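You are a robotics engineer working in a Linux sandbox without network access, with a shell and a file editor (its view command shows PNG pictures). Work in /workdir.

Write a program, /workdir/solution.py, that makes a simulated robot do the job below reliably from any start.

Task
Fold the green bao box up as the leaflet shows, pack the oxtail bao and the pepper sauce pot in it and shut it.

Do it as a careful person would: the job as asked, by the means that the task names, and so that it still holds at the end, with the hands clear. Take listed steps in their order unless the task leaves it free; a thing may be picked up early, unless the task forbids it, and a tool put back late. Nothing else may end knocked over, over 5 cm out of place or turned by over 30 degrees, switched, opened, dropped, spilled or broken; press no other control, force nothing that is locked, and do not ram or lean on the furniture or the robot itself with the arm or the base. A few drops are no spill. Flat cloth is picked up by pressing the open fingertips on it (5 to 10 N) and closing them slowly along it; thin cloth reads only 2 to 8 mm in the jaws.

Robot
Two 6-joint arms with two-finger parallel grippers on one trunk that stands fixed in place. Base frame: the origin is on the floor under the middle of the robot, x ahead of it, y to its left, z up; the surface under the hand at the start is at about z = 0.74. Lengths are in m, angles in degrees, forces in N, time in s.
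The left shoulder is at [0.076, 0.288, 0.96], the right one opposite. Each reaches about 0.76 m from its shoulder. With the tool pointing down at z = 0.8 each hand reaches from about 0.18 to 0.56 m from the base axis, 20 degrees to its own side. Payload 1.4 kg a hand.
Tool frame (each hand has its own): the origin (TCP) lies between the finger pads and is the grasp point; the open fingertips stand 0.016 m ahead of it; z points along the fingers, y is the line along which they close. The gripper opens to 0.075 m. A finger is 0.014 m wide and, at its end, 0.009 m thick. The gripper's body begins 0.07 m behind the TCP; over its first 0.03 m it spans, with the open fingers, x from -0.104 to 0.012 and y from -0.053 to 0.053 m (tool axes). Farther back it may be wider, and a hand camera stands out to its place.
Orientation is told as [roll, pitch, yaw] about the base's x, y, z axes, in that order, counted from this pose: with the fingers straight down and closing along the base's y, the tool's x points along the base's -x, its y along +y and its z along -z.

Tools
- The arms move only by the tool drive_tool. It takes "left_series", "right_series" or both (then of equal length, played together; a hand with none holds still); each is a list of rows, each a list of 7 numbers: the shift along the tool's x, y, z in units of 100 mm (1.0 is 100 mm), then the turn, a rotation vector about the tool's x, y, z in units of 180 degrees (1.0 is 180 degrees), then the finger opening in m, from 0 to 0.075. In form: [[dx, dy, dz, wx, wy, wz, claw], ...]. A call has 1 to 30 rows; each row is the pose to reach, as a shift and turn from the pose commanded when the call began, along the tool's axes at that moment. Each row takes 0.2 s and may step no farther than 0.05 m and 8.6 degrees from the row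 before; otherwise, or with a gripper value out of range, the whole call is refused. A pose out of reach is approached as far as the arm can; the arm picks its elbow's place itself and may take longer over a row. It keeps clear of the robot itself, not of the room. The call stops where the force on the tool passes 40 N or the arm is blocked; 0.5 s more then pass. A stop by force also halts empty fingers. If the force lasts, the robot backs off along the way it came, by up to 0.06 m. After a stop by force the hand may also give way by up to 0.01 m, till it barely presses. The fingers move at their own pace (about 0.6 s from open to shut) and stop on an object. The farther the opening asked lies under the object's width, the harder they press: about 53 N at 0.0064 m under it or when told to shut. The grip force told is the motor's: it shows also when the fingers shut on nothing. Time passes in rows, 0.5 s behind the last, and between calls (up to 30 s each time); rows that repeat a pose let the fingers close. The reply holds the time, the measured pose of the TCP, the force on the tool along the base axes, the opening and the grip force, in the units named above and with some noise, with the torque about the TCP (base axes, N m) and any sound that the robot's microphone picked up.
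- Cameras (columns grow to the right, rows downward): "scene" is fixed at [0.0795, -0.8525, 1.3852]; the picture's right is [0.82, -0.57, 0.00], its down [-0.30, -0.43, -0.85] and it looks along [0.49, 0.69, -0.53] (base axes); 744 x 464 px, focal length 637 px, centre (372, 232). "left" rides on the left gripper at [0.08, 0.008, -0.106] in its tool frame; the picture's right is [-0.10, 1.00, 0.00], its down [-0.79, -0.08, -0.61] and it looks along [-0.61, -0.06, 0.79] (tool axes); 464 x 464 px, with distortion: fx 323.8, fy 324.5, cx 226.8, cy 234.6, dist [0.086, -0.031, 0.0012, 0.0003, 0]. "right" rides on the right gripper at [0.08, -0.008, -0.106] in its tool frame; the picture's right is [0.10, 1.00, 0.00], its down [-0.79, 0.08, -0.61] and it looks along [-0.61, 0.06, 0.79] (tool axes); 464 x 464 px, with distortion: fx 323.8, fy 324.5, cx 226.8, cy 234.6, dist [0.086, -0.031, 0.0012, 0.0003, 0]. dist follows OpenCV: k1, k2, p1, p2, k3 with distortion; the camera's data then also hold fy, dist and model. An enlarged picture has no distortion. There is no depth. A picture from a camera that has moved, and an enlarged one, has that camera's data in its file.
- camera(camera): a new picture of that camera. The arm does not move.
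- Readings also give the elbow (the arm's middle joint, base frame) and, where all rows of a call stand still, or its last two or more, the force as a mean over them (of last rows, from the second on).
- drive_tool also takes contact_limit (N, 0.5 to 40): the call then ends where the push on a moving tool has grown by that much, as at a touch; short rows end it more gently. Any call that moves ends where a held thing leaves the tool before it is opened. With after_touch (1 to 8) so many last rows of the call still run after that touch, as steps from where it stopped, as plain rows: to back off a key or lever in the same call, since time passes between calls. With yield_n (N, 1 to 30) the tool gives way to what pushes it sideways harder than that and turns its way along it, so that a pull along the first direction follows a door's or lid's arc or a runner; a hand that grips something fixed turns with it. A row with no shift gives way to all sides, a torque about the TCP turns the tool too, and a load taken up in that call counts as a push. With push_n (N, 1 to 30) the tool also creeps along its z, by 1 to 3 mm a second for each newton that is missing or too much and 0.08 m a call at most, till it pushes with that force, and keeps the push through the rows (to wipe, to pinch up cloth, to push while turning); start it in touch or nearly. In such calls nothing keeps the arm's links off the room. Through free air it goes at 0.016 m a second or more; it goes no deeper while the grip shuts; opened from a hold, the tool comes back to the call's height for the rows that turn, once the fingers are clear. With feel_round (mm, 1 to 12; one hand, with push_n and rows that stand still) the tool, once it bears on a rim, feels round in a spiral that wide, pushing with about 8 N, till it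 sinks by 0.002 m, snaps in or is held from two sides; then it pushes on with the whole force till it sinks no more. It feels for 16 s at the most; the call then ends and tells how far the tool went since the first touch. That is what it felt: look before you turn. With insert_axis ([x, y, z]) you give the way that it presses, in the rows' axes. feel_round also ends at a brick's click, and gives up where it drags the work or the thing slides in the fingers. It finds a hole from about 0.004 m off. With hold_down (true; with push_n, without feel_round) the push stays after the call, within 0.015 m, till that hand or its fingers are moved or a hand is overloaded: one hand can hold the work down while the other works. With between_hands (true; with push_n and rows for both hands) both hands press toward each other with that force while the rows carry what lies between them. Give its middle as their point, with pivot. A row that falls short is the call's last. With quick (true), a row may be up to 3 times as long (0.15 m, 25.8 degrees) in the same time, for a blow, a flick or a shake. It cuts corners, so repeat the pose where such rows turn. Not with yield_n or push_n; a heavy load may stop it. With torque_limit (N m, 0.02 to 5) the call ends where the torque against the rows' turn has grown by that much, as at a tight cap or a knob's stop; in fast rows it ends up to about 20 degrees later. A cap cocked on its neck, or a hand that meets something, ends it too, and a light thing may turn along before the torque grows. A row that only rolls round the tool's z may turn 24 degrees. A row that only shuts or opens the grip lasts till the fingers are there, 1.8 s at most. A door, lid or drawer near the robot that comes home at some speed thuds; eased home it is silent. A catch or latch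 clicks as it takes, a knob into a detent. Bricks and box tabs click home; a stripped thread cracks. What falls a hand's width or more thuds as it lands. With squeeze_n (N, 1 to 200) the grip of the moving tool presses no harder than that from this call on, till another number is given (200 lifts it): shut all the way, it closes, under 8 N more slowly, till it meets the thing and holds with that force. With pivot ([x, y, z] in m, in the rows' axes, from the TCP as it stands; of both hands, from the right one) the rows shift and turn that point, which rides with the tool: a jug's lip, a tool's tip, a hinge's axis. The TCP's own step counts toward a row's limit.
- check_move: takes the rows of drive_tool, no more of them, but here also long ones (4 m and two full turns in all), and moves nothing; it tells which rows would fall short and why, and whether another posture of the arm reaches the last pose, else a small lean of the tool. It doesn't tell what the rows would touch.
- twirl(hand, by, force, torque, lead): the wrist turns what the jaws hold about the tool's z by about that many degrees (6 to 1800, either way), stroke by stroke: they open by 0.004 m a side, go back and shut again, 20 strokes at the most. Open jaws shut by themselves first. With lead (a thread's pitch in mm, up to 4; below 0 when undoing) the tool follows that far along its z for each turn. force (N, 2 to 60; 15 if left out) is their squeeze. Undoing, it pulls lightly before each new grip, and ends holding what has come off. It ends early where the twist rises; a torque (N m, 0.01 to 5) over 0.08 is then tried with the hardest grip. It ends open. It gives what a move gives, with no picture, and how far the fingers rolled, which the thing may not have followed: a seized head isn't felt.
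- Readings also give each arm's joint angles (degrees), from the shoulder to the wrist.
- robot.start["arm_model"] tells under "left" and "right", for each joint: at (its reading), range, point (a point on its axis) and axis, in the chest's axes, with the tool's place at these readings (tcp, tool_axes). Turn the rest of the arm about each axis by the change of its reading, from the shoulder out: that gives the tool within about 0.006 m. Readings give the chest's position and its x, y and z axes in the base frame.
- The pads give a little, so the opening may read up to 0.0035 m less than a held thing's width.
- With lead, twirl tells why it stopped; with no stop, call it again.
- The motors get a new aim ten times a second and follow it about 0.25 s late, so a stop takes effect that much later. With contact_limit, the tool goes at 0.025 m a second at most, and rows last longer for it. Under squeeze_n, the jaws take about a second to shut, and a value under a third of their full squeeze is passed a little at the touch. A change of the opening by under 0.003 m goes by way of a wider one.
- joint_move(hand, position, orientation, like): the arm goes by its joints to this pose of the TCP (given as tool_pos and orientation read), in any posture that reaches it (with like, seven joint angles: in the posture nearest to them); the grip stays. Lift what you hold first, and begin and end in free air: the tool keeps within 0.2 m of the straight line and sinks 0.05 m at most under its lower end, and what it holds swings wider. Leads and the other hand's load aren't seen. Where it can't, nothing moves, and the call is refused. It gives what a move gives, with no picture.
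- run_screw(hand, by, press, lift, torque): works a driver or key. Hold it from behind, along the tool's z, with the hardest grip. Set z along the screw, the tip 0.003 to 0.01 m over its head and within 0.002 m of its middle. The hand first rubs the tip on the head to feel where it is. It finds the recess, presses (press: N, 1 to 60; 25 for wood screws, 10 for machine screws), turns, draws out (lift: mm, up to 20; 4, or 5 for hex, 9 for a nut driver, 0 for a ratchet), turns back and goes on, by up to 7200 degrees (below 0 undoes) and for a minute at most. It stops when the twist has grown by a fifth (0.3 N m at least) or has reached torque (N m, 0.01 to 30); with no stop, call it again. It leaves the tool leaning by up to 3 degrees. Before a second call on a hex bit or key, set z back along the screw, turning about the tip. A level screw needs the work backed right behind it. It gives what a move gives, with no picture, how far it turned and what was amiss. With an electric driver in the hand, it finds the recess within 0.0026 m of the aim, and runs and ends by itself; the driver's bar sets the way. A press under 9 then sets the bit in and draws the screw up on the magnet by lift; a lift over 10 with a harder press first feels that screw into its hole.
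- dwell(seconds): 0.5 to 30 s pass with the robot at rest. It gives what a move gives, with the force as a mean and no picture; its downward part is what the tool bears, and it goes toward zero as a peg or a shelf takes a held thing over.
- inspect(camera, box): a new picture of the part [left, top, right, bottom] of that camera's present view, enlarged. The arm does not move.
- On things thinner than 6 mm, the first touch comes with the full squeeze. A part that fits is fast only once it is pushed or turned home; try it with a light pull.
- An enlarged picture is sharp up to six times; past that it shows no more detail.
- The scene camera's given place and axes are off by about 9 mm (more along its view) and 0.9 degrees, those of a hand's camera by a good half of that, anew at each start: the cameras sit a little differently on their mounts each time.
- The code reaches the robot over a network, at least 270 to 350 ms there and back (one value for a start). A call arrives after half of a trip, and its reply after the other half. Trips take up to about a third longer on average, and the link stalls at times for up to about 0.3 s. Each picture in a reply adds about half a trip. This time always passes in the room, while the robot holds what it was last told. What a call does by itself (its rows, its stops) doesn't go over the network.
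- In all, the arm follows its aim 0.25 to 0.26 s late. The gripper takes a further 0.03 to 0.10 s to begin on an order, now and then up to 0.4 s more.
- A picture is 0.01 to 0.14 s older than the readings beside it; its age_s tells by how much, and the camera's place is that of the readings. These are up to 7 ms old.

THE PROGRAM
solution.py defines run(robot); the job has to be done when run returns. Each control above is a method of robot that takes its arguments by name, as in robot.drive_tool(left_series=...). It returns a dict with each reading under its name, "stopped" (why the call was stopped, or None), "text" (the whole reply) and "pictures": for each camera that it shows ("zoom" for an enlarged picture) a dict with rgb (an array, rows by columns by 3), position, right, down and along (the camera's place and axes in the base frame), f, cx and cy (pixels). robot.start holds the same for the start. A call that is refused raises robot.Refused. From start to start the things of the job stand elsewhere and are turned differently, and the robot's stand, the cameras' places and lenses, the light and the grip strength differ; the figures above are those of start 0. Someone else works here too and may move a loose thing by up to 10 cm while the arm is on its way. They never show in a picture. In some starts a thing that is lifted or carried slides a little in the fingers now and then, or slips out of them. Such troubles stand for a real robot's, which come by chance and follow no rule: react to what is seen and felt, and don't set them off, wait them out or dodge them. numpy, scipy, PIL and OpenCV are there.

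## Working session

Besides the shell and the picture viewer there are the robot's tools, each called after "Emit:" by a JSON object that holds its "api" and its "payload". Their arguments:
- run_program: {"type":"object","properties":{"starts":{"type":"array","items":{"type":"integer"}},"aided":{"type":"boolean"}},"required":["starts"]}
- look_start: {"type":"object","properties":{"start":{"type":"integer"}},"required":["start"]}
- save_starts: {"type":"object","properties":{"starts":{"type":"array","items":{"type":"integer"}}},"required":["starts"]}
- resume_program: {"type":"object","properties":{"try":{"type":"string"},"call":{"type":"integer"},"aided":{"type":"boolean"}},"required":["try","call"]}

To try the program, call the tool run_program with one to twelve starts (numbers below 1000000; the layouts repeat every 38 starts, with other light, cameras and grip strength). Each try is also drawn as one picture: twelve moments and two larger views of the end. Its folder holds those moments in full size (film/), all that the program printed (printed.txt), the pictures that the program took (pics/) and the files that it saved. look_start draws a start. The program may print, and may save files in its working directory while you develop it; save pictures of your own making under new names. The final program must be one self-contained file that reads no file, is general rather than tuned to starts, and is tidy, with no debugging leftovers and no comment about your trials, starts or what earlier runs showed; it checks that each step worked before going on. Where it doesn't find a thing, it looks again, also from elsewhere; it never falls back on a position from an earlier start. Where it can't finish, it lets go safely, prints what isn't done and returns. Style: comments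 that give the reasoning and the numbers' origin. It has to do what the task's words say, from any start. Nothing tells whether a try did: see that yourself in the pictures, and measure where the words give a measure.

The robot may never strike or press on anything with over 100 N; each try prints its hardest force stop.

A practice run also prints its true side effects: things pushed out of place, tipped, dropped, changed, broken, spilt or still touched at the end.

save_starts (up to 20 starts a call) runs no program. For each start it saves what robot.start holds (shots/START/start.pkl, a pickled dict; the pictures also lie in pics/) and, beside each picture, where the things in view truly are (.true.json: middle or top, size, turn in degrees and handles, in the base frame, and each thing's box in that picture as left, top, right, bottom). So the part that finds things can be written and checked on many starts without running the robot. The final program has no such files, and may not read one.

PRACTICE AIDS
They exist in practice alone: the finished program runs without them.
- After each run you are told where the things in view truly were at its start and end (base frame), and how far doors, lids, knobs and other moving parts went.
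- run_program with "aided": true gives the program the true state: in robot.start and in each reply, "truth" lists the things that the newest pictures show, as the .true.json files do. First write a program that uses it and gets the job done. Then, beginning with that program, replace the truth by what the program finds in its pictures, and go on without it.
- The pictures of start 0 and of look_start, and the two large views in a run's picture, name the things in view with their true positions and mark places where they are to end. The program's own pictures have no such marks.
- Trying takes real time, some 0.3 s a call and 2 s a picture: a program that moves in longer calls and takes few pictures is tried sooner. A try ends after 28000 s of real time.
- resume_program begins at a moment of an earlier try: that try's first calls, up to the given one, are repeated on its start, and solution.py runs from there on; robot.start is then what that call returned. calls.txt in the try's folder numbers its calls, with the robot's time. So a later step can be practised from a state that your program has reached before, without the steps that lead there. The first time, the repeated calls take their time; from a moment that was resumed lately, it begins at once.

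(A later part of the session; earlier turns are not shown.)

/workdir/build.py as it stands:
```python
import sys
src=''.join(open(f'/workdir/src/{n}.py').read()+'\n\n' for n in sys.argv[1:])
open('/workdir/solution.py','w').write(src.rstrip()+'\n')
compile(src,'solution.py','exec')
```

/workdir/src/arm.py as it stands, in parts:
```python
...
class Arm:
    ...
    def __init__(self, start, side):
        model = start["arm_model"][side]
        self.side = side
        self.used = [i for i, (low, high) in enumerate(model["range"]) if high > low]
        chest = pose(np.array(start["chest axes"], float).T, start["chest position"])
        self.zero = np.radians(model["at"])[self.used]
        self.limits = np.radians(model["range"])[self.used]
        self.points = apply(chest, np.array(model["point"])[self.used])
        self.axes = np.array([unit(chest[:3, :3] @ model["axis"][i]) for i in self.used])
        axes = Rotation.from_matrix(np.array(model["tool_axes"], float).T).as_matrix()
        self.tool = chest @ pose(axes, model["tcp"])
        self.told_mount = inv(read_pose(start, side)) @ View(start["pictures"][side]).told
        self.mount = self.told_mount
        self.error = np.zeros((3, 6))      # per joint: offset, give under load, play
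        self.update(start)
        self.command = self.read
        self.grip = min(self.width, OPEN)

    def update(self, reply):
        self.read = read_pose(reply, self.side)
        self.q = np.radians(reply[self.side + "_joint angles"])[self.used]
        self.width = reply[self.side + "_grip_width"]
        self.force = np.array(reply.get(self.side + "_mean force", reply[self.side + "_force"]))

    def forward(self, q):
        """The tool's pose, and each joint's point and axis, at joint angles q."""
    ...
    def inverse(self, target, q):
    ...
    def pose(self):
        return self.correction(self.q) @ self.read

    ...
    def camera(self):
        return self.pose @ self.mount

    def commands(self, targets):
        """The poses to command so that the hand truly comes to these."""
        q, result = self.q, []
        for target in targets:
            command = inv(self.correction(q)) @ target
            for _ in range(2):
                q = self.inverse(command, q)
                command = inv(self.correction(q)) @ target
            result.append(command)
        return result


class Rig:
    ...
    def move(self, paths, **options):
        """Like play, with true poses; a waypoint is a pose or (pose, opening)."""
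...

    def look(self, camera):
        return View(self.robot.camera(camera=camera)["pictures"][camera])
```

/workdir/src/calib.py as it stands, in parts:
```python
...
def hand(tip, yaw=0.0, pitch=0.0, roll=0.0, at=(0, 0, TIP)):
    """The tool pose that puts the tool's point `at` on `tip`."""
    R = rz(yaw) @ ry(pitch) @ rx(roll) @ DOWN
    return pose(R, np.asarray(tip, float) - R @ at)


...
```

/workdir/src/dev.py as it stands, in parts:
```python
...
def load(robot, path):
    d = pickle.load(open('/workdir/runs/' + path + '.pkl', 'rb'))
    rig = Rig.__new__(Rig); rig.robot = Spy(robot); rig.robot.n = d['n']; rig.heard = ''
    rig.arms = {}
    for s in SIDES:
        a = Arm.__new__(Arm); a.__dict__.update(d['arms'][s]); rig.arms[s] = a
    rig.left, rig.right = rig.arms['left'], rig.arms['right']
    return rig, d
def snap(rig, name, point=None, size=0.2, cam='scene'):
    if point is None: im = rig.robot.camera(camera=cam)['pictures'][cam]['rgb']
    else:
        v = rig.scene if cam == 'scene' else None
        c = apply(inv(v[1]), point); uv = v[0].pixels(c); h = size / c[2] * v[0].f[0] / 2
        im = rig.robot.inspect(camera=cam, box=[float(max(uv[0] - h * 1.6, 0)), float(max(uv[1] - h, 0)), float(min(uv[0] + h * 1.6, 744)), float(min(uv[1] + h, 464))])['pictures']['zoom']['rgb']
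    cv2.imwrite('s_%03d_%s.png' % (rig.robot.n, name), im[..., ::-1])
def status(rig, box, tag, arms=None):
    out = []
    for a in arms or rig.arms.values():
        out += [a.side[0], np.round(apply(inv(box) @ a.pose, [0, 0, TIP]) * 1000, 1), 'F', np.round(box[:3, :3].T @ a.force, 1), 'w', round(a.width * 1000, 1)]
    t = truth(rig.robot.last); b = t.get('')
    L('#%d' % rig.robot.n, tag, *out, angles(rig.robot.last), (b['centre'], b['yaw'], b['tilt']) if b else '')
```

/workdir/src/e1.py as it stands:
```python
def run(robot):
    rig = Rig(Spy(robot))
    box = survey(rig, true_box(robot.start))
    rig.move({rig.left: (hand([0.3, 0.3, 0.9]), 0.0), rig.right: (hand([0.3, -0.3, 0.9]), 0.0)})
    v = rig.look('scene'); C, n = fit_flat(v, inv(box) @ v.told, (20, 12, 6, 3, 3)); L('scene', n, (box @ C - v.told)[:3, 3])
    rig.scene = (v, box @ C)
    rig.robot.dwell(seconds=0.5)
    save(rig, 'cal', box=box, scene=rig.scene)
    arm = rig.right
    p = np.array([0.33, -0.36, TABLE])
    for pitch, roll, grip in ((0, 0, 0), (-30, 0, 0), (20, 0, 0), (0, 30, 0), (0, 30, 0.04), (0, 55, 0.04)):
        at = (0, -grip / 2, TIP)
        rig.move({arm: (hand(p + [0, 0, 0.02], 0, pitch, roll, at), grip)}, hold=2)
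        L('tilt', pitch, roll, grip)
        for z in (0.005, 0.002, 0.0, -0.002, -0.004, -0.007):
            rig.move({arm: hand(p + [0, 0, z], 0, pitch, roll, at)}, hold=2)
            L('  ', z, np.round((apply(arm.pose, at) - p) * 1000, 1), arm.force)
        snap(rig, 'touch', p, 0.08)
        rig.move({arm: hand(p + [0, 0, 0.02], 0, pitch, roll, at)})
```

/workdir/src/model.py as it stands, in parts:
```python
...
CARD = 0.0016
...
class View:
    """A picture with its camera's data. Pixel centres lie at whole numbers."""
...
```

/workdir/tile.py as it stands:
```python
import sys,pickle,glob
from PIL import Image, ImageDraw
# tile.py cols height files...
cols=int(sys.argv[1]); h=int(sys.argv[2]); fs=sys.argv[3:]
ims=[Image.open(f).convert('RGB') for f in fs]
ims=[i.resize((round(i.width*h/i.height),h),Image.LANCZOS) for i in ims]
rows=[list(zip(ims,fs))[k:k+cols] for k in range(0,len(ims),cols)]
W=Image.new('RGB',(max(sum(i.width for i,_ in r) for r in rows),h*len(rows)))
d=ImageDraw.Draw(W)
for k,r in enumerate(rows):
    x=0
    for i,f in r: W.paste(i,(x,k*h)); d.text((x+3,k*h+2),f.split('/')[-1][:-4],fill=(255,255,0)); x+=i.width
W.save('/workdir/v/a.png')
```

Emit:
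{"api": "run_program", "payload": {"starts": [0], "aided": true}}

```text
start 0: the program crashed; ended at 52 s after 31 calls; force stops 0; side effects: none; picture: runs/008_start0/film.png
truly, at the start (base frame, m): green bao box middle [0.37, -0.074, 0.741], turned -84.0 degrees; oxtail bao middle [0.436, 0.278, 0.761], turned 51.0 degrees; green bao box inside top [0.374, -0.074, 0.742], turned -84.0 degrees; pepper sauce pot middle [0.504, -0.331, 0.756], turned -177.0 degrees; green bao box left wall top middle [0.354, 0.085, 0.741], turned to 0.0 degrees (shut 90.0, open 0.0); green bao box left outer wall middle [0.358, 0.049, 0.741], turned to -0.0 degrees (shut 90.0, open 0.0); green bao box left inner wall middle [0.351, 0.12, 0.741], turned to 0.0 degrees (shut 90.0, open 0.0); green bao box left front ear middle [0.272, 0.029, 0.741], turned to -0.0 degrees (shut 90.0, open 0.0); green bao box left back ear middle [0.446, 0.047, 0.741], turned to 0.0 degrees (shut 90.0, open 0.0); green bao box right wall top middle [0.387, -0.234, 0.741], turned to 0.0 degrees (shut 90.0, open 0.0); green bao box right inner wall middle [0.39, -0.269, 0.741], turned to 0.0 degrees (shut 90.0, open 0.0); green bao box right outer wall middle [0.383, -0.198, 0.741], turned to -0.0 degrees (shut 90.0, open 0.0); green bao box right front ear middle [0.294, -0.196, 0.741], turned to -0.0 degrees (shut 90.0, open 0.0); green bao box front wall middle [0.282, -0.083, 0.741], turned to 0.0 degrees (shut 90.0, open 0.0); green bao box right back ear middle [0.469, -0.178, 0.741], turned to 0.0 degrees (shut 90.0, open 0.0); green bao box back wall middle [0.46, -0.065, 0.741], turned to -0.0 degrees (shut 90.0, open 0.0)
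truly, at the end (base frame, m): green bao box middle [0.37, -0.074, 0.741], turned -84.0 degrees; oxtail bao middle [0.436, 0.278, 0.761], turned 51.0 degrees; green bao box inside top [0.374, -0.074, 0.742], turned -84.0 degrees; pepper sauce pot middle [0.504, -0.331, 0.756], turned -177.0 degrees; green bao box right inner wall middle [0.39, -0.269, 0.741], turned to 0.0 degrees (shut 90.0, open 0.0); green bao box right front ear middle [0.294, -0.196, 0.741], turned to -0.0 degrees (shut 90.0, open 0.0); green bao box right wall top middle [0.387, -0.234, 0.741], turned to 0.0 degrees (shut 90.0, open 0.0); green bao box right outer wall middle [0.383, -0.198, 0.741], turned to -0.0 degrees (shut 90.0, open 0.0); green bao box left inner wall middle [0.351, 0.12, 0.741], turned to 0.0 degrees (shut 90.0, open 0.0); green bao box right back ear middle [0.469, -0.178, 0.741], turned to 0.0 degrees (shut 90.0, open 0.0); green bao box front wall middle [0.282, -0.083, 0.741], turned to 0.0 degrees (shut 90.0, open 0.0); green bao box left wall top middle [0.354, 0.085, 0.741], turned to 0.0 degrees (shut 90.0, open 0.0); green bao box left outer wall middle [0.358, 0.049, 0.741], turned to -0.0 degrees (shut 90.0, open 0.0); green bao box left front ear middle [0.272, 0.029, 0.741], turned to -0.0 degrees (shut 90.0, open 0.0); green bao box back wall middle [0.46, -0.065, 0.741], turned to -0.0 degrees (shut 90.0, open 0.0); green bao box right lid wing middle [0.559, -0.164, 0.741], turned to 0.0 degrees (shut 90.0, open 0.0)
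truly, parts that move: green bao box left wall top turns from 90 (shut) to 0 (open) degrees: 0 at the start, 0 to 0 on the way, 0 at the end; green bao box left outer wall turns from 90 (shut) to 0 (open) degrees: -0 at the start, -0 to -0 on the way, -0 at the end; green bao box left inner wall turns from 90 (shut) to 0 (open) degrees: 0 at the start, 0 to 0 on the way, 0 at the end; green bao box left front ear turns from 90 (shut) to 0 (open) degrees: -0 at the start, -0 to -0 on the way, -0 at the end; green bao box left back ear turns from 90 (shut) to 0 (open) degrees: 0 at the start, 0 to 0 on the way, 0 at the end; green bao box right wall top turns from 90 (shut) to 0 (open) degrees: 0 at the start, 0 to 0 on the way, 0 at the end; green bao box right inner wall turns from 90 (shut) to 0 (open) degrees: 0 at the start, 0 to 0 on the way, 0 at the end; green bao box right outer wall turns from 90 (shut) to 0 (open) degrees: -0 at the start, -0 to -0 on the way, -0 at the end
Traceback (most recent call last):
  File "solution.py", line 518, in run
    save(rig, 'cal', box=box, scene=rig.scene)
    ~~~~^^^^^^^^^^^^^^^^^^^^^^^^^^^^^^^^^^^^^^
  File "solution.py", line 486, in save
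    pickle.dump(dict(arms={s: a.__dict__ for s, a in rig.arms.items()}, n=rig.robot.n, **extra), open(name + '.pkl', 'wb'))
    ~~~~~~~~~~~^^^^^^^^^^^^^^^^^^^^^^^^^^^^^^^^^^^^^^^^^^^^^^^^^^^^^^^^^^^^^^^^^^^^^^^^^^^^^^^^^^^^^^^^^^^^^^^^^^^^^^^^^^^^
_pickle.PicklingError: Can't pickle <class '<run_path>.View'>: import of module '<run_path>' failed
```

```bash
cd /workdir/src; cut -c1-1200 ../runs/008_start0/log.txt | paste -sd' ' | cut -c1-3500; python3 - <<'EOF'
s=open('dev.py').read()
s=s.replace("pickle.dump(dict(arms=","if hasattr(rig, 'scene'): extra['scene'] = (dict(f=rig.scene[0].f, centre=rig.scene[0].centre, dist=rig.scene[0].dist), rig.scene[1])\n    pickle.dump(dict(arms=")
s=s.replace("    return rig, d\n","    if 'scene' in d:\n        v = View.__new__(View); v.__dict__.update(d['scene'][0]); rig.scene = (v, d['scene'][1])\n    return rig, d\n")
open('dev.py','w').write(s)
s=open('e1.py').read().replace(", scene=rig.scene",""); open('e1.py','w').write(s)
EOF
python3 ../build.py base model vision0 arm calib dev e1
```

```text
left margin -90.0    #1 drive_tool None {'left hand out of reach, approached as far as the arm can': 'row 3 (row 3: joint 4 at its end (1 is at the shoulder); short by 0.01 m and 1.0 degrees)'} 245 left margin 24.2403 203 left margin 44.7478 153 left margin 51.5724 133 left margin 44.7127 199 left margin 7.8081 147 left margin 40.3865 141 right margin 2.7709 251 right margin 35.4448 237 right margin 56.1648 173 right margin 56.7019 141 right margin 49.5776 160 right margin 22.5141 111 right margin 39.0264 197 calib 41.3867 12 [0.0019, -0.0036, -0.0036] left [80.0, 8.7, -106.2] [[-0.08, 0.36, -1.01, -0.33, -0.63, -0.16], [-0.0, -0.05, 0.78, 0.9, -0.02, 0.0], [0.0, 0.06, -0.02, 0.29, 0.06, 0.08]] right [77.6, -3.4, -97.1] [[0.81, -0.31, -0.17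, -0.7, 3.11, -0.82], [0.0, -0.04, 0.48, 0.58, -0.07, 0.0], [-0.0, -0.06, -0.0, 0.24, 0.11, 0.03]] [0.8, 0.4, -0.9, 0.6, -0.6, 0.4, 0.6, 0.1, -0.8, 1.5, 0.9, 0.6, -0.2, 0.1, 0.1, 1.7, 1.3, 0.3, -0.8, 0.5, 0.7, 0.1, -0.1, 0.4, -0.4, 1.3, -0.7, -2.2, 0.3, -0.4, -2.6, 0.7, 0.1, 0.0, -1.0, -2.4, 1.7, -0.7, -0.1, 0.2, -0.7, -1.3, 1.0, -0.2, -1.6, -0.3, 0.6, 0.2, -0.6, 0.1, 0.5, -0.8, -0.5, -0.0, -0.4, -0.5, 0.1, 0.6, -0.0, 0.6, 0.6, -0.3, 0.5, -0.9, 0.3, -0.6, 0.1, -0.8, 0.1, -0.0, -0.3, -1.7, -0.4, 0.9, -0.2, -0.4, -0.3, -0.4, -1.5, -0.2, -0.3, 2.8, 1.4, 0.7, 0.9, 0.0, -0.8, 1.2, -0.1, 0.4, -0.7, -0.2] scene 346 [-0.006, -0.0096, -0.005]
```

Emit:
{"api": "run_program", "payload": {"starts": [0], "aided": true}}

```text
start 0: the program ran to its end; ended at 128 s after 85 calls; force stops 0; side effects: none; picture: runs/009_start0/film.png
truly, at the start (base frame, m): green bao box middle [0.37, -0.074, 0.741], turned -84.0 degrees; oxtail bao middle [0.436, 0.278, 0.761], turned 51.0 degrees; green bao box inside top [0.374, -0.074, 0.742], turned -84.0 degrees; pepper sauce pot middle [0.504, -0.331, 0.756], turned -177.0 degrees; green bao box left wall top middle [0.354, 0.085, 0.741], turned to 0.0 degrees (shut 90.0, open 0.0); green bao box left outer wall middle [0.358, 0.049, 0.741], turned to -0.0 degrees (shut 90.0, open 0.0); green bao box left inner wall middle [0.351, 0.12, 0.741], turned to 0.0 degrees (shut 90.0, open 0.0); green bao box left front ear middle [0.272, 0.029, 0.741], turned to -0.0 degrees (shut 90.0, open 0.0); green bao box left back ear middle [0.446, 0.047, 0.741], turned to 0.0 degrees (shut 90.0, open 0.0); green bao box right wall top middle [0.387, -0.234, 0.741], turned to 0.0 degrees (shut 90.0, open 0.0); green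 bao box right inner wall middle [0.39, -0.269, 0.741], turned to 0.0 degrees (shut 90.0, open 0.0); green bao box right outer wall middle [0.383, -0.198, 0.741], turned to -0.0 degrees (shut 90.0, open 0.0); green bao box right front ear middle [0.294, -0.196, 0.741], turned to -0.0 degrees (shut 90.0, open 0.0); green bao box front wall middle [0.282, -0.083, 0.741], turned to 0.0 degrees (shut 90.0, open 0.0); green bao box right back ear middle [0.469, -0.178, 0.741], turned to 0.0 degrees (shut 90.0, open 0.0); green bao box back wall middle [0.46, -0.065, 0.741], turned to -0.0 degrees (shut 90.0, open 0.0)
truly, at the end (base frame, m): green bao box middle [0.37, -0.074, 0.741], turned -84.0 degrees; oxtail bao middle [0.436, 0.278, 0.761], turned 51.0 degrees; green bao box inside top [0.374, -0.074, 0.742], turned -84.0 degrees; pepper sauce pot middle [0.504, -0.331, 0.756], turned -177.0 degrees; green bao box right inner wall middle [0.39, -0.269, 0.741], turned to 0.0 degrees (shut 90.0, open 0.0); green bao box right wall top middle [0.387, -0.234, 0.741], turned to 0.0 degrees (shut 90.0, open 0.0); green bao box right front ear middle [0.294, -0.196, 0.741], turned to -0.0 degrees (shut 90.0, open 0.0); green bao box right outer wall middle [0.383, -0.198, 0.741], turned to -0.0 degrees (shut 90.0, open 0.0); green bao box right back ear middle [0.469, -0.178, 0.741], turned to 0.0 degrees (shut 90.0, open 0.0); green bao box left inner wall middle [0.351, 0.12, 0.741], turned to 0.0 degrees (shut 90.0, open 0.0); green bao box front wall middle [0.282, -0.083, 0.741], turned to 0.0 degrees (shut 90.0, open 0.0); green bao box left wall top middle [0.354, 0.085, 0.741], turned to 0.0 degrees (shut 90.0, open 0.0); green bao box right lid wing middle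 [0.559, -0.164, 0.741], turned to 0.0 degrees (shut 90.0, open 0.0); green bao box left outer wall middle [0.358, 0.049, 0.741], turned to -0.0 degrees (shut 90.0, open 0.0); green bao box back wall middle [0.46, -0.065, 0.741], turned to -0.0 degrees (shut 90.0, open 0.0); green bao box left front ear middle [0.272, 0.029, 0.741], turned to -0.0 degrees (shut 90.0, open 0.0)
truly, parts that move: green bao box left wall top turns from 90 (shut) to 0 (open) degrees: 0 at the start, 0 to 0 on the way, 0 at the end; green bao box left outer wall turns from 90 (shut) to 0 (open) degrees: -0 at the start, -0 to -0 on the way, -0 at the end; green bao box left inner wall turns from 90 (shut) to 0 (open) degrees: 0 at the start, 0 to 0 on the way, 0 at the end; green bao box left front ear turns from 90 (shut) to 0 (open) degrees: -0 at the start, -0 to -0 on the way, -0 at the end; green bao box left back ear turns from 90 (shut) to 0 (open) degrees: 0 at the start, 0 to 0 on the way, 0 at the end; green bao box right wall top turns from 90 (shut) to 0 (open) degrees: 0 at the start, 0 to 0 on the way, 0 at the end; green bao box right inner wall turns from 90 (shut) to 0 (open) degrees: 0 at the start, 0 to 0 on the way, 0 at the end; green bao box right outer wall turns from 90 (shut) to 0 (open) degrees: -0 at the start, -0 to -0 on the way, -0 at the end
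```

```bash
cd /workdir; sed -n '/saved/,$p' runs/009_start0/log.txt; python3 tile.py 3 350 runs/009_start0/s_*
```

```text
== saved cal at call 31
tilt 0 0 0
   0.005 [2.0, -0.7, 6.4] [0.42, 0.26, 0.58]
   0.002 [2.6, -0.5, 4.1] [-0.11, -0.15, 0.91]
   0.0 [2.9, -0.5, 1.7] [0.04, 0.11, 0.69]
   -0.002 [3.1, -0.2, 1.4] [0.26, -0.06, 3.18]
   -0.004 [3.1, -0.3, 1.4] [0.5, -0.18, 4.96]
   -0.007 [3.1, -0.3, 1.2] [-1.37, 0.22, 6.7]
tilt -30 0 0
   0.005 [2.0, -0.4, 6.4] [0.47, 0.46, 1.01]
   0.002 [3.0, -0.2, 4.9] [-1.1, -0.12, 4.61]
   0.0 [2.9, -0.3, 4.8] [-3.47, -0.1, 9.63]
   -0.002 [2.9, -0.4, 4.7] [-4.29, 0.93, 13.38]
   -0.004 [3.0, -0.2, 4.5] [-7.59, 0.83, 19.53]
   -0.007 [3.0, -0.5, 4.0] [-10.77, 1.36, 27.26]
tilt 20 0 0
   0.005 [1.9, 0.4, 6.9] [0.08, 0.14, 0.2]
   0.002 [1.6, 0.5, 4.0] [-2.04, 0.26, 1.34]
   0.0 [1.6, 0.6, 3.9] [-1.63, -0.41, 2.76]
   -0.002 [1.6, 0.3, 3.8] [-0.8, 0.19, 3.29]
   -0.004 [1.6, 0.4, 3.7] [-0.53, 0.17, 4.49]
   -0.007 [1.7, 0.4, 3.6] [-0.54, -0.52, 5.11]
tilt 0 30 0
   0.005 [2.7, -0.1, 6.7] [-0.56, 1.02, 0.92]
   0.002 [2.8, -0.0, 5.5] [0.28, -0.69, 3.94]
   0.0 [2.8, -0.1, 5.4] [-0.12, 0.0, 3.52]
   -0.002 [2.8, -0.1, 5.3] [-0.55, 0.29, 4.77]
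   -0.004 [2.9, -0.3, 5.2] [-1.39, 0.47, 6.27]
   -0.007 [3.2, -0.2, 5.0] [-0.89, -0.76, 7.02]
tilt 0 30 0.04
   0.005 [2.5, -1.9, 6.6] [0.12, -0.69, 0.79]
   0.002 [2.6, -1.8, 5.8] [-0.93, -1.58, 3.33]
   0.0 [2.6, -1.9, 5.8] [-1.69, -0.84, 4.26]
   -0.002 [2.6, -2.1, 5.6] [-1.27, -0.89, 4.98]
   -0.004 [2.8, -2.2, 5.4] [-1.05, -0.62, 6.0]
   -0.007 [3.2, -2.3, 5.2] [-1.24, -0.4, 8.6]
tilt 0 55 0.04
   0.005 [0.2, 1.0, 9.1] [-1.77, 1.76, 1.78]
   0.002 [0.2, 1.0, 9.0] [-1.1, 0.65, 3.63]
   0.0 [0.2, 1.0, 8.9] [-0.82, 0.62, 3.94]
   -0.002 [0.2, 0.9, 8.8] [-1.64, 1.0, 5.13]
   -0.004 [0.2, 0.9, 8.8] [-1.28, -0.12, 5.34]
   -0.007 [0.3, 1.2, 8.7] [-1.0, -0.56, 6.29]
```

View /workdir/v/a.png

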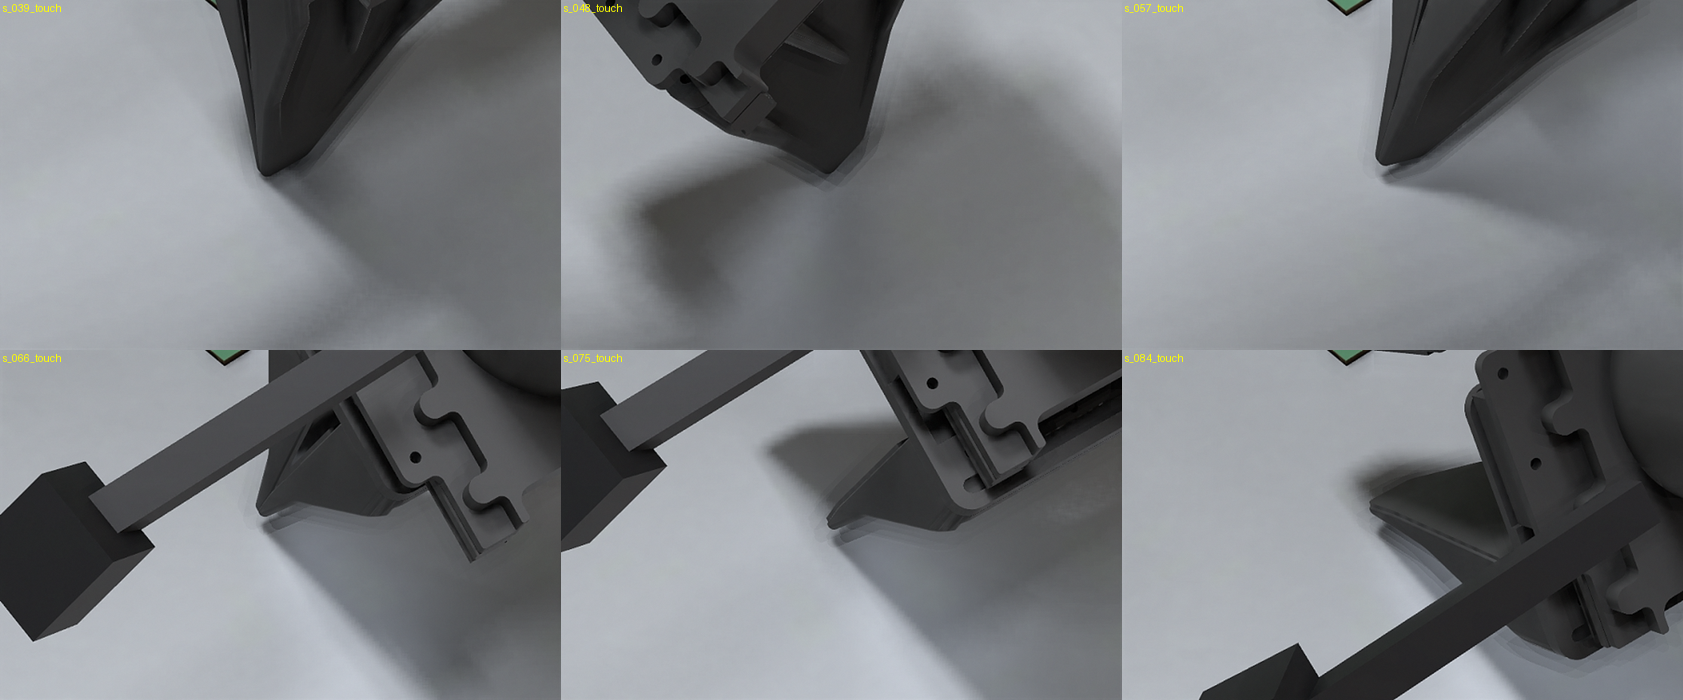

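```bash
cd /workdir/src
python3 - <<'EOF'
s=open('arm.py').read()
s=s.replace("""        self.update(start)
""","""        self.trim = np.zeros(3)            # what friction and weight leave between command and reading
        self.update(start)
""")
s=s.replace("""            result.append(command)
""","""            result.append(pose(command[:3, :3], command[:3, 3] + self.trim))
""")
s=s.replace("""    def look(self, camera):""","""    def settle(self, paths, **options):
        \"\"\"Move through free air, then take up what the soft joints left short.\"\"\"
        self.move(paths, hold=1, **options)
        for arm in paths:
            arm.trim = np.clip(arm.command[:3, 3] - arm.read[:3, 3], -0.015, 0.015)

    def look(self, camera):""")
open('arm.py','w').write(s)
s=open('dev.py').read()
s=s.replace("a.__dict__.update(d['arms'][s]);","a.trim = np.zeros(3); a.__dict__.update(d['arms'][s]);")
open('dev.py','w').write(s)
EOF
cat > e2.py <<'EOF'
def corner(box, p, yaw, pitch, roll=0.0, y=0.0):
    """lowest edge of the tip on p (box frame, z from the table)"""
    x = 0.007 if pitch < 0 else -0.007 if pitch > 0 else 0
    return box @ hand(np.array(p) - [0, 0, CARD / 2], yaw, pitch, roll, (x, y, 0.0173))
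def run(robot):
    rig, d = load(robot, '009_start0/cal'); box = d['box']; Lh, Rh = rig.left, rig.right
    hold = lambda z: corner(box, [0.02, 0.06, z], -80, -25)
    # right: yaw 90 -> tool y along -X ; leading face is y=-0.009
    f = lambda x, z: corner(box, [x, -0.045, z], 90, -25, y=-0.009)
    rig.settle({Lh: hold(0.03), Rh: f(-0.13, 0.03)})
    status(rig, box, 'above')
    rig.move({Lh: hold(-0.008), Rh: f(-0.13, -0.002)}, step=0.01, hold=2); status(rig, box, 'down')
    snap(rig, 'down', box[:3, 3], 0.25); rig.robot.camera(camera='scene')
    rig.move({Rh: f(-0.118, -0.001)}, step=0.004, hold=2); status(rig, box, 'in')
    for a in (5, 10, 20, 30, 45):
        r = 0.0663 - 0.004
        rig.move({Rh: f(-0.056 - r * np.cos(np.radians(a)), r * np.sin(np.radians(a)) - 0.002)}, step=0.004, hold=2); status(rig, box, a)
    snap(rig, '45', box[:3, 3], 0.25); rig.robot.camera(camera='scene')
    for x in (-0.085, -0.07, -0.056, -0.04, -0.025):
        rig.move({Rh: f(x, 0.04)}, step=0.006, hold=2); status(rig, box, x)
        rig.move({Rh: f(-0.125, 0.04)}, step=0.02, hold=2); status(rig, box, 'back')
    snap(rig, 'end', box[:3, 3], 0.25); rig.robot.camera(camera='scene')
    for i in range(3):
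        rig.robot.dwell(seconds=10); status(rig, box, 'dwell')
EOF
python3 ../build.py base model vision0 arm calib dev e2
```

```text
(no output)
```

Emit:
{"api": "resume_program", "payload": {"try": "009_start0", "call": 31, "aided": true}}

```text
start 0: the program ran to its end; ended at 132 s after 27 calls; force stops 0; side effects: bao box is still touched; picture: runs/010_start0/film.png
truly, at the start (base frame, m): green bao box middle [0.37, -0.074, 0.741], turned -84.0 degrees; oxtail bao middle [0.436, 0.278, 0.761], turned 51.0 degrees; green bao box inside top [0.374, -0.074, 0.742], turned -84.0 degrees; pepper sauce pot middle [0.504, -0.331, 0.756], turned -177.0 degrees; green bao box left wall top middle [0.354, 0.085, 0.741], turned to 0.0 degrees (shut 90.0, open 0.0); green bao box left outer wall middle [0.358, 0.049, 0.741], turned to -0.0 degrees (shut 90.0, open 0.0); green bao box left inner wall middle [0.351, 0.12, 0.741], turned to 0.0 degrees (shut 90.0, open 0.0); green bao box left front ear middle [0.272, 0.029, 0.741], turned to -0.0 degrees (shut 90.0, open 0.0); green bao box left back ear middle [0.446, 0.047, 0.741], turned to 0.0 degrees (shut 90.0, open 0.0); green bao box right wall top middle [0.387, -0.234, 0.741], turned to 0.0 degrees (shut 90.0, open 0.0); green bao box right inner wall middle [0.39, -0.269, 0.741], turned to 0.0 degrees (shut 90.0, open 0.0); green bao box right outer wall middle [0.383, -0.198, 0.741], turned to -0.0 degrees (shut 90.0, open 0.0); green bao box right front ear middle [0.294, -0.196, 0.741], turned to -0.0 degrees (shut 90.0, open 0.0); green bao box front wall middle [0.282, -0.083, 0.741], turned to 0.0 degrees (shut 90.0, open 0.0); green bao box right back ear middle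 [0.469, -0.178, 0.741], turned to 0.0 degrees (shut 90.0, open 0.0); green bao box back wall middle [0.46, -0.065, 0.741], turned to -0.0 degrees (shut 90.0, open 0.0)
truly, at the end (base frame, m): green bao box middle [0.372, -0.076, 0.741], turned -84.0 degrees; oxtail bao middle [0.436, 0.278, 0.761], turned 51.0 degrees; green bao box inside top [0.375, -0.075, 0.742], turned -84.0 degrees; pepper sauce pot middle [0.504, -0.331, 0.756], turned -177.0 degrees; green bao box left outer wall middle [0.359, 0.048, 0.741], turned to 0.0 degrees (shut 90.0, open 0.0); green bao box front wall middle [0.283, -0.084, 0.741], turned to 0.0 degrees (shut 90.0, open 0.0); green bao box left back ear middle [0.448, 0.046, 0.741], turned to 0.0 degrees (shut 90.0, open 0.0); green bao box back wall middle [0.461, -0.067, 0.741], turned to 0.0 degrees (shut 90.0, open 0.0); green bao box right front ear middle [0.295, -0.197, 0.741], turned to -0.0 degrees (shut 90.0, open 0.0); green bao box left wall top middle [0.355, 0.084, 0.741], turned to -0.0 degrees (shut 90.0, open 0.0); green bao box left front ear middle [0.273, 0.028, 0.741], turned to 0.0 degrees (shut 90.0, open 0.0); green bao box left inner wall middle [0.352, 0.119, 0.741], turned to -0.0 degrees (shut 90.0, open 0.0); green bao box left lid wing middle [0.538, 0.05, 0.741], turned to 0.0 degrees (shut 90.0, open 0.0); green bao box right outer wall middle [0.384, -0.199, 0.741], turned to 0.0 degrees (shut 90.0, open 0.0); green bao box lid middle [0.549, -0.058, 0.741], turned to -0.0 degrees (shut 90.0, open 0.0); green bao box right back ear middle [0.47, -0.179, 0.741], turned to 0.0 degrees (shut 90.0, open 0.0)
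truly, parts that move: green bao box left wall top turns from 90 (shut) to 0 (open) degrees: 0 at the start, 0 to 0 on the way, -0 at the end; green bao box left outer wall turns from 90 (shut) to 0 (open) degrees: -0 at the start, -0 to -0 on the way, 0 at the end; green bao box left inner wall turns from 90 (shut) to 0 (open) degrees: 0 at the start, 0 to 0 on the way, -0 at the end; green bao box left front ear turns from 90 (shut) to 0 (open) degrees: -0 at the start, -0 to -0 on the way, 0 at the end; green bao box left back ear turns from 90 (shut) to 0 (open) degrees: 0 at the start, 0 to 0 on the way, 0 at the end; green bao box right wall top turns from 90 (shut) to 0 (open) degrees: 0 at the start, 0 to 0 on the way, -0 at the end; green bao box right inner wall turns from 90 (shut) to 0 (open) degrees: 0 at the start, 0 to 0 on the way, 0 at the end; green bao box right outer wall turns from 90 (shut) to 0 (open) degrees: -0 at the start, -0 to -0 on the way, 0 at the end
```

```bash
cd /workdir; cat runs/010_start0/log.txt; python3 tile.py 2 464 runs/010_start0/s_*
```

```text
#32 above l [19.8, 53.0, 34.1] F [-0.2, 0.7, 0.7] w 0.1 r [-137.4, -39.8, 34.3] F [2.3, 0.2, 0.1] w 0.0 {} ([0.37, -0.074, 0.741], -84.0, 0)
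#33 down l [20.7, 52.3, 4.5] F [-1.8, 2.2, 4.8] w 0.1 r [-137.8, -39.0, 2.9] F [-0.8, -2.7, 9.5] w 0.0 {} ([0.371, -0.075, 0.741], -84.0, 0)
#36 in l [20.7, 52.2, 4.5] F [-1.5, 2.4, 4.8] w 0.1 r [-135.8, -40.0, 2.9] F [-3.5, -0.6, 5.7] w 0.0 {} ([0.371, -0.075, 0.741], -84.0, 0)
#37 5 l [20.7, 52.2, 4.5] F [-1.7, 2.4, 5.1] w 0.1 r [-134.5, -38.9, 3.8] F [-0.4, 0.3, -1.1] w 0.0 {} ([0.371, -0.075, 0.741], -84.0, 0)
#38 10 l [20.7, 52.2, 4.5] F [-1.9, 2.3, 5.5] w 0.1 r [-130.4, -38.0, 9.5] F [-0.5, 0.5, -1.2] w 0.0 {} ([0.371, -0.075, 0.741], -84.0, 0)
#39 20 l [20.8, 52.1, 4.5] F [-1.7, 1.8, 5.0] w 0.1 r [-127.0, -37.6, 20.1] F [-0.8, 0.7, -1.0] w 0.0 {} ([0.371, -0.075, 0.741], -84.0, 0)
#40 30 l [20.8, 52.1, 4.5] F [-1.9, 2.2, 5.4] w 0.1 r [-122.9, -38.2, 29.5] F [-0.8, 0.6, -1.2] w 0.0 {} ([0.371, -0.075, 0.741], -84.0, 0)
#41 45 l [20.8, 52.1, 4.5] F [-1.4, 2.0, 5.5] w 0.1 r [-113.2, -37.8, 42.3] F [0.2, 0.7, -1.0] w 0.0 {} ([0.371, -0.075, 0.741], -84.0, 0)
#44 -0.085 l [20.8, 52.0, 4.5] F [-1.6, 2.3, 5.1] w 0.1 r [-96.2, -37.6, 42.0] F [-2.3, 0.3, 0.5] w 0.0 {} ([0.371, -0.075, 0.741], -84.0, 0)
#45 back l [20.8, 52.0, 4.5] F [-1.6, 2.1, 5.1] w 0.1 r [-135.7, -38.3, 42.1] F [1.9, -0.1, -0.4] w 0.0 {} ([0.371, -0.075, 0.741], -84.0, 0)
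#46 -0.07 l [20.9, 52.0, 4.5] F [-1.3, 1.8, 4.9] w 0.1 r [-80.8, -38.9, 42.3] F [-1.9, -0.2, 0.5] w 0.0 {} ([0.371, -0.075, 0.741], -84.0, 0)
#47 back l [20.9, 51.9, 4.5] F [-1.8, 2.0, 5.2] w 0.1 r [-134.6, -37.9, 41.8] F [1.8, -0.6, -0.2] w 0.0 {} ([0.371, -0.075, 0.741], -84.0, 0)
#48 -0.056 l [20.9, 51.9, 4.5] F [-1.5, 2.1, 5.1] w 0.1 r [-66.8, -38.7, 43.0] F [-2.2, -0.3, 0.3] w 0.0 {} ([0.371, -0.075, 0.741], -84.0, 0)
#49 back l [21.0, 52.0, 4.5] F [-0.9, 1.4, 5.0] w 0.1 r [-135.9, -38.9, 42.3] F [1.8, -0.1, -1.0] w 0.0 {} ([0.371, -0.075, 0.741], -84.0, 0)
#50 -0.04 l [21.1, 51.9, 4.5] F [-1.2, 1.4, 5.1] w 0.1 r [-51.1, -38.4, 43.2] F [-2.1, -0.2, 0.0] w 0.0 {} ([0.371, -0.075, 0.741], -84.0, 0)
#51 back l [21.1, 51.9, 4.5] F [-1.0, 2.0, 5.2] w 0.1 r [-135.5, -38.0, 41.7] F [1.7, 0.3, -0.5] w 0.0 {} ([0.371, -0.075, 0.741], -84.0, 0)
#52 -0.025 l [21.1, 51.8, 4.5] F [-0.1, 1.4, 3.9] w 0.1 r [-44.8, -38.5, 43.1] F [-5.5, -1.1, 2.2] w 0.0 {} ([0.371, -0.075, 0.741], -84.0, 0)
#53 back l [21.1, 51.8, 4.5] F [-1.1, 1.0, 5.5] w 0.1 r [-134.8, -37.8, 42.2] F [2.1, 0.0, -0.3] w 0.0 {} ([0.371, -0.075, 0.741], -84.0, 0)
#56 dwell l [21.1, 51.8, 4.5] F [-1.1, 1.0, 5.5] w 0.1 r [-134.8, -37.8, 42.2] F [2.1, 0.0, -0.3] w 0.0 {} ([0.371, -0.075, 0.741], -84.0, 0)
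#57 dwell l [21.1, 51.8, 4.5] F [-1.1, 1.0, 5.5] w 0.1 r [-134.8, -37.8, 42.2] F [2.1, 0.0, -0.3] w 0.0 {} ([0.371, -0.075, 0.741], -84.0, 0)
#58 dwell l [21.1, 51.8, 4.5] F [-1.1, 1.0, 5.5] w 0.1 r [-134.8, -37.8, 42.2] F [2.1, 0.0, -0.3] w 0.0 {} ([0.372, -0.076, 0.741], -84.0, 0)
```

View /workdir/v/a.png

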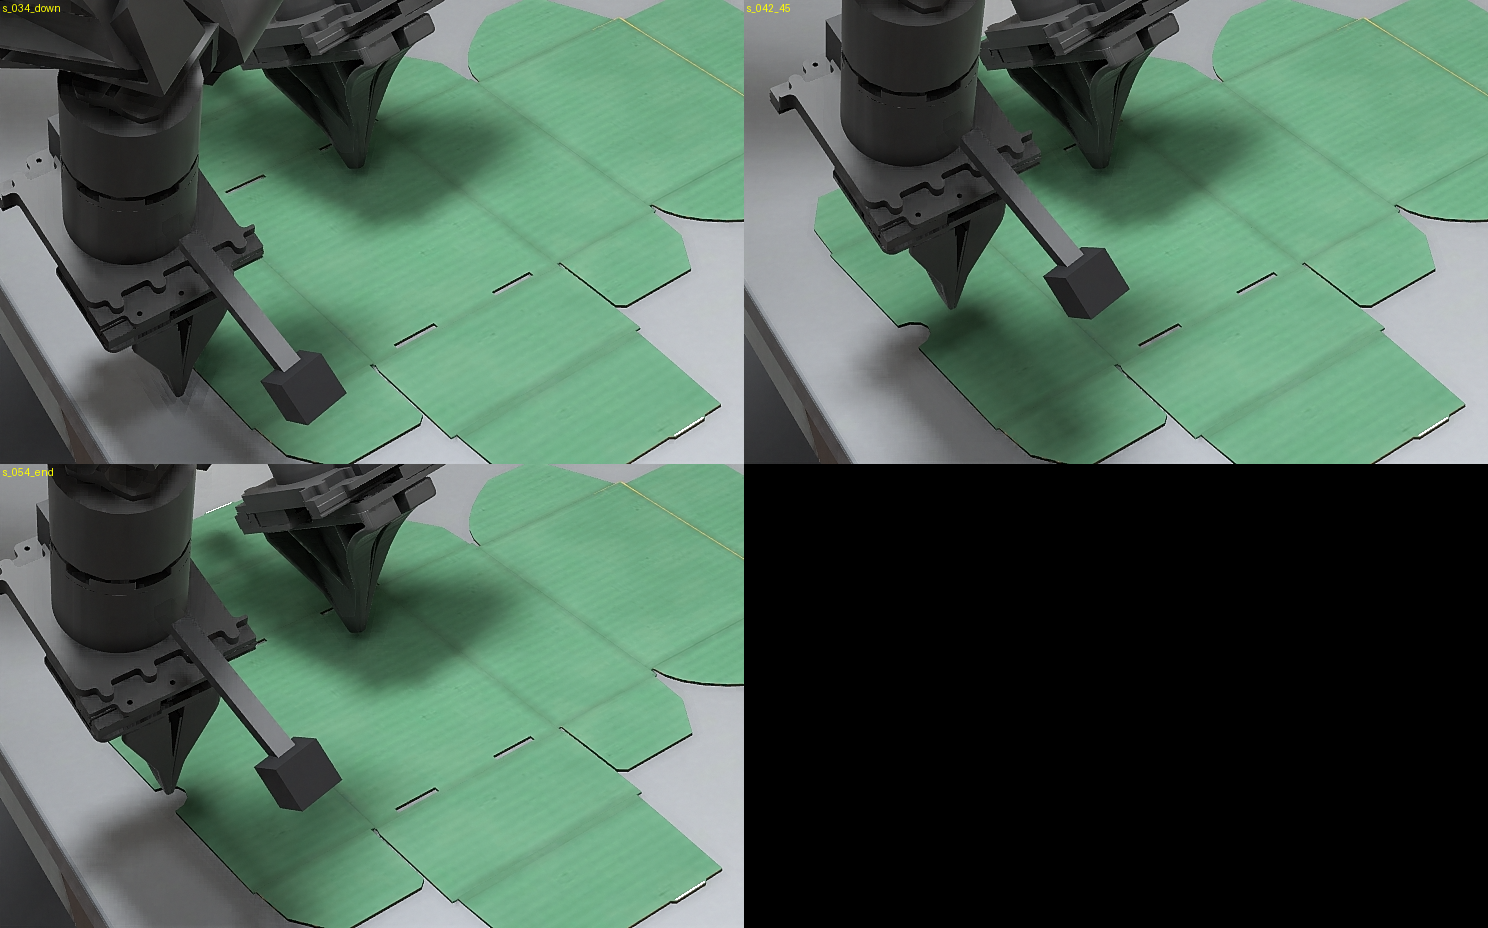

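```bash
cd /workdir/src; cat >> dev.py <<'EOF'
KD = []
def kdata(rig):
    for a in rig.arms.values():
        r = rig.reply; T, p, ax = a.forward(a.q)
        J = np.vstack([np.cross(ax, T[:3, 3] - p).T, ax.T])
        tau = J.T @ np.r_[a.force, r[a.side + '_wrist_torque']]
        dq = a.inverse(a.command, a.q) - a.inverse(a.read, a.q)
        KD.append((a.side, dq, tau))
    pickle.dump(KD, open('kd.pkl', 'wb'))
EOF
sed -i 's/^    t = truth(rig.robot.last); b = t.get/    kdata(rig); t = truth(rig.robot.last); b = t.get/' dev.py
cat > e2.py <<'EOF'
def corner(box, p, yaw, pitch, roll=0.0, y=0.0):
    """lowest edge of the tip on p (box frame, z from the table)"""
    x = 0.007 if pitch < 0 else -0.007 if pitch > 0 else 0
    return box @ hand(np.array(p) - [0, 0, CARD / 2], yaw, pitch, roll, (x, y, 0.0173))
def run(robot):
    rig, d = load(robot, '009_start0/cal'); box = d['box']; Lh, Rh = rig.left, rig.right
    hold = lambda z: corner(box, [0.03, 0.075, z], -80, -30)
    f = lambda x, z: corner(box, [x, -0.055, z], 90, -25, y=-0.009)
    rig.settle({Lh: hold(0.03), Rh: f(-0.128, 0.03)})
    status(rig, box, 'above')
    rig.move({Lh: hold(-0.012), Rh: f(-0.128, 0.001)}, step=0.01, hold=2); status(rig, box, 'down')
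    for x in (-0.12, -0.112, -0.104):
        rig.move({Rh: f(x, 0.0)}, step=0.004, hold=2); status(rig, box, 'in')
    for a in (3, 6, 10, 20, 30, 45):
        r = 0.0663 - 0.016
        rig.move({Rh: f(-0.056 - r * np.cos(np.radians(a)), 0.064 * np.sin(np.radians(a)) - 0.002)}, step=0.004, hold=2); status(rig, box, a)
    snap(rig, '45', box[:3, 3], 0.25); rig.robot.camera(camera='scene')
    for x in (-0.085, -0.07, -0.056, -0.04, -0.025):
        rig.move({Rh: f(x, 0.04)}, step=0.006, hold=2); status(rig, box, x)
        rig.move({Rh: f(-0.125, 0.04)}, step=0.02, hold=2); status(rig, box, 'back')
    snap(rig, 'end', box[:3, 3], 0.25); rig.robot.camera(camera='scene')
    for i in range(3):
        rig.robot.dwell(seconds=10); status(rig, box, 'dwell')
EOF
python3 ../build.py base model vision0 arm calib dev e2
```

```text
(no output)
```

Emit:
{"api": "resume_program", "payload": {"try": "009_start0", "call": 31, "aided": true}}

```text
start 0: the program ran to its end; ended at 136 s after 28 calls; force stops 0; side effects: bao box is still touched; picture: runs/011_start0/film.png
truly, at the start (base frame, m): green bao box middle [0.37, -0.074, 0.741], turned -84.0 degrees; oxtail bao middle [0.436, 0.278, 0.761], turned 51.0 degrees; green bao box inside top [0.374, -0.074, 0.742], turned -84.0 degrees; pepper sauce pot middle [0.504, -0.331, 0.756], turned -177.0 degrees; green bao box left wall top middle [0.354, 0.085, 0.741], turned to 0.0 degrees (shut 90.0, open 0.0); green bao box left outer wall middle [0.358, 0.049, 0.741], turned to -0.0 degrees (shut 90.0, open 0.0); green bao box left inner wall middle [0.351, 0.12, 0.741], turned to 0.0 degrees (shut 90.0, open 0.0); green bao box left front ear middle [0.272, 0.029, 0.741], turned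 to -0.0 degrees (shut 90.0, open 0.0); green bao box left back ear middle [0.446, 0.047, 0.741], turned to 0.0 degrees (shut 90.0, open 0.0); green bao box right wall top middle [0.387, -0.234, 0.741], turned to 0.0 degrees (shut 90.0, open 0.0); green bao box right inner wall middle [0.39, -0.269, 0.741], turned to 0.0 degrees (shut 90.0, open 0.0); green bao box right outer wall middle [0.383, -0.198, 0.741], turned to -0.0 degrees (shut 90.0, open 0.0); green bao box right front ear middle [0.294, -0.196, 0.741], turned to -0.0 degrees (shut 90.0, open 0.0); green bao box front wall middle [0.282, -0.083, 0.741], turned to 0.0 degrees (shut 90.0, open 0.0); green bao box right back ear middle [0.469, -0.178, 0.741], turned to 0.0 degrees (shut 90.0, open 0.0); green bao box back wall middle [0.46, -0.065, 0.741], turned to -0.0 degrees (shut 90.0, open 0.0)
truly, at the end (base frame, m): green bao box middle [0.375, -0.078, 0.741], turned -84.0 degrees; oxtail bao middle [0.436, 0.278, 0.761], turned 51.0 degrees; green bao box inside top [0.379, -0.078, 0.742], turned -84.0 degrees; pepper sauce pot middle [0.504, -0.331, 0.756], turned -177.0 degrees; green bao box left outer wall middle [0.361, 0.046, 0.741], turned to 0.0 degrees (shut 90.0, open 0.0); green bao box left back ear middle [0.449, 0.044, 0.741], turned to 0.0 degrees (shut 90.0, open 0.0); green bao box front wall middle [0.286, -0.088, 0.742], turned to 1.0 degrees (shut 90.0, open 0.0); green bao box left wall top middle [0.357, 0.081, 0.741], turned to -0.0 degrees (shut 90.0, open 0.0); green bao box back wall middle [0.464, -0.068, 0.741], turned to 0.0 degrees (shut 90.0, open 0.0); green bao box right front ear middle [0.3, -0.201, 0.742], turned to -0.0 degrees (shut 90.0, open 0.0); green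 bao box left inner wall middle [0.353, 0.116, 0.741], turned to -0.0 degrees (shut 90.0, open 0.0); green bao box left front ear middle [0.275, 0.025, 0.742], turned to -0.0 degrees (shut 90.0, open 0.0); green bao box left lid wing middle [0.54, 0.049, 0.741], turned to 0.0 degrees (shut 90.0, open 0.0); green bao box lid middle [0.551, -0.058, 0.741], turned to -0.0 degrees (shut 90.0, open 0.0); green bao box right outer wall middle [0.389, -0.202, 0.741], turned to -0.0 degrees (shut 90.0, open 0.0); green bao box right wall top middle [0.393, -0.238, 0.741], turned to -0.0 degrees (shut 90.0, open 0.0)
truly, parts that move: green bao box left wall top turns from 90 (shut) to 0 (open) degrees: 0 at the start, 0 to 0 on the way, -0 at the end; green bao box left outer wall turns from 90 (shut) to 0 (open) degrees: -0 at the start, -0 to -0 on the way, 0 at the end; green bao box left inner wall turns from 90 (shut) to 0 (open) degrees: 0 at the start, 0 to 0 on the way, -0 at the end; green bao box left front ear turns from 90 (shut) to 0 (open) degrees: -0 at the start, -0 to -0 on the way, -0 at the end; green bao box left back ear turns from 90 (shut) to 0 (open) degrees: 0 at the start, 0 to 0 on the way, 0 at the end; green bao box right wall top turns from 90 (shut) to 0 (open) degrees: 0 at the start, 0 to 0 on the way, -0 at the end; green bao box right inner wall turns from 90 (shut) to 0 (open) degrees: 0 at the start, 0 to 0 on the way, 0 at the end; green bao box right outer wall turns from 90 (shut) to 0 (open) degrees: -0 at the start, -0 to -0 on the way, -0 at the end
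```

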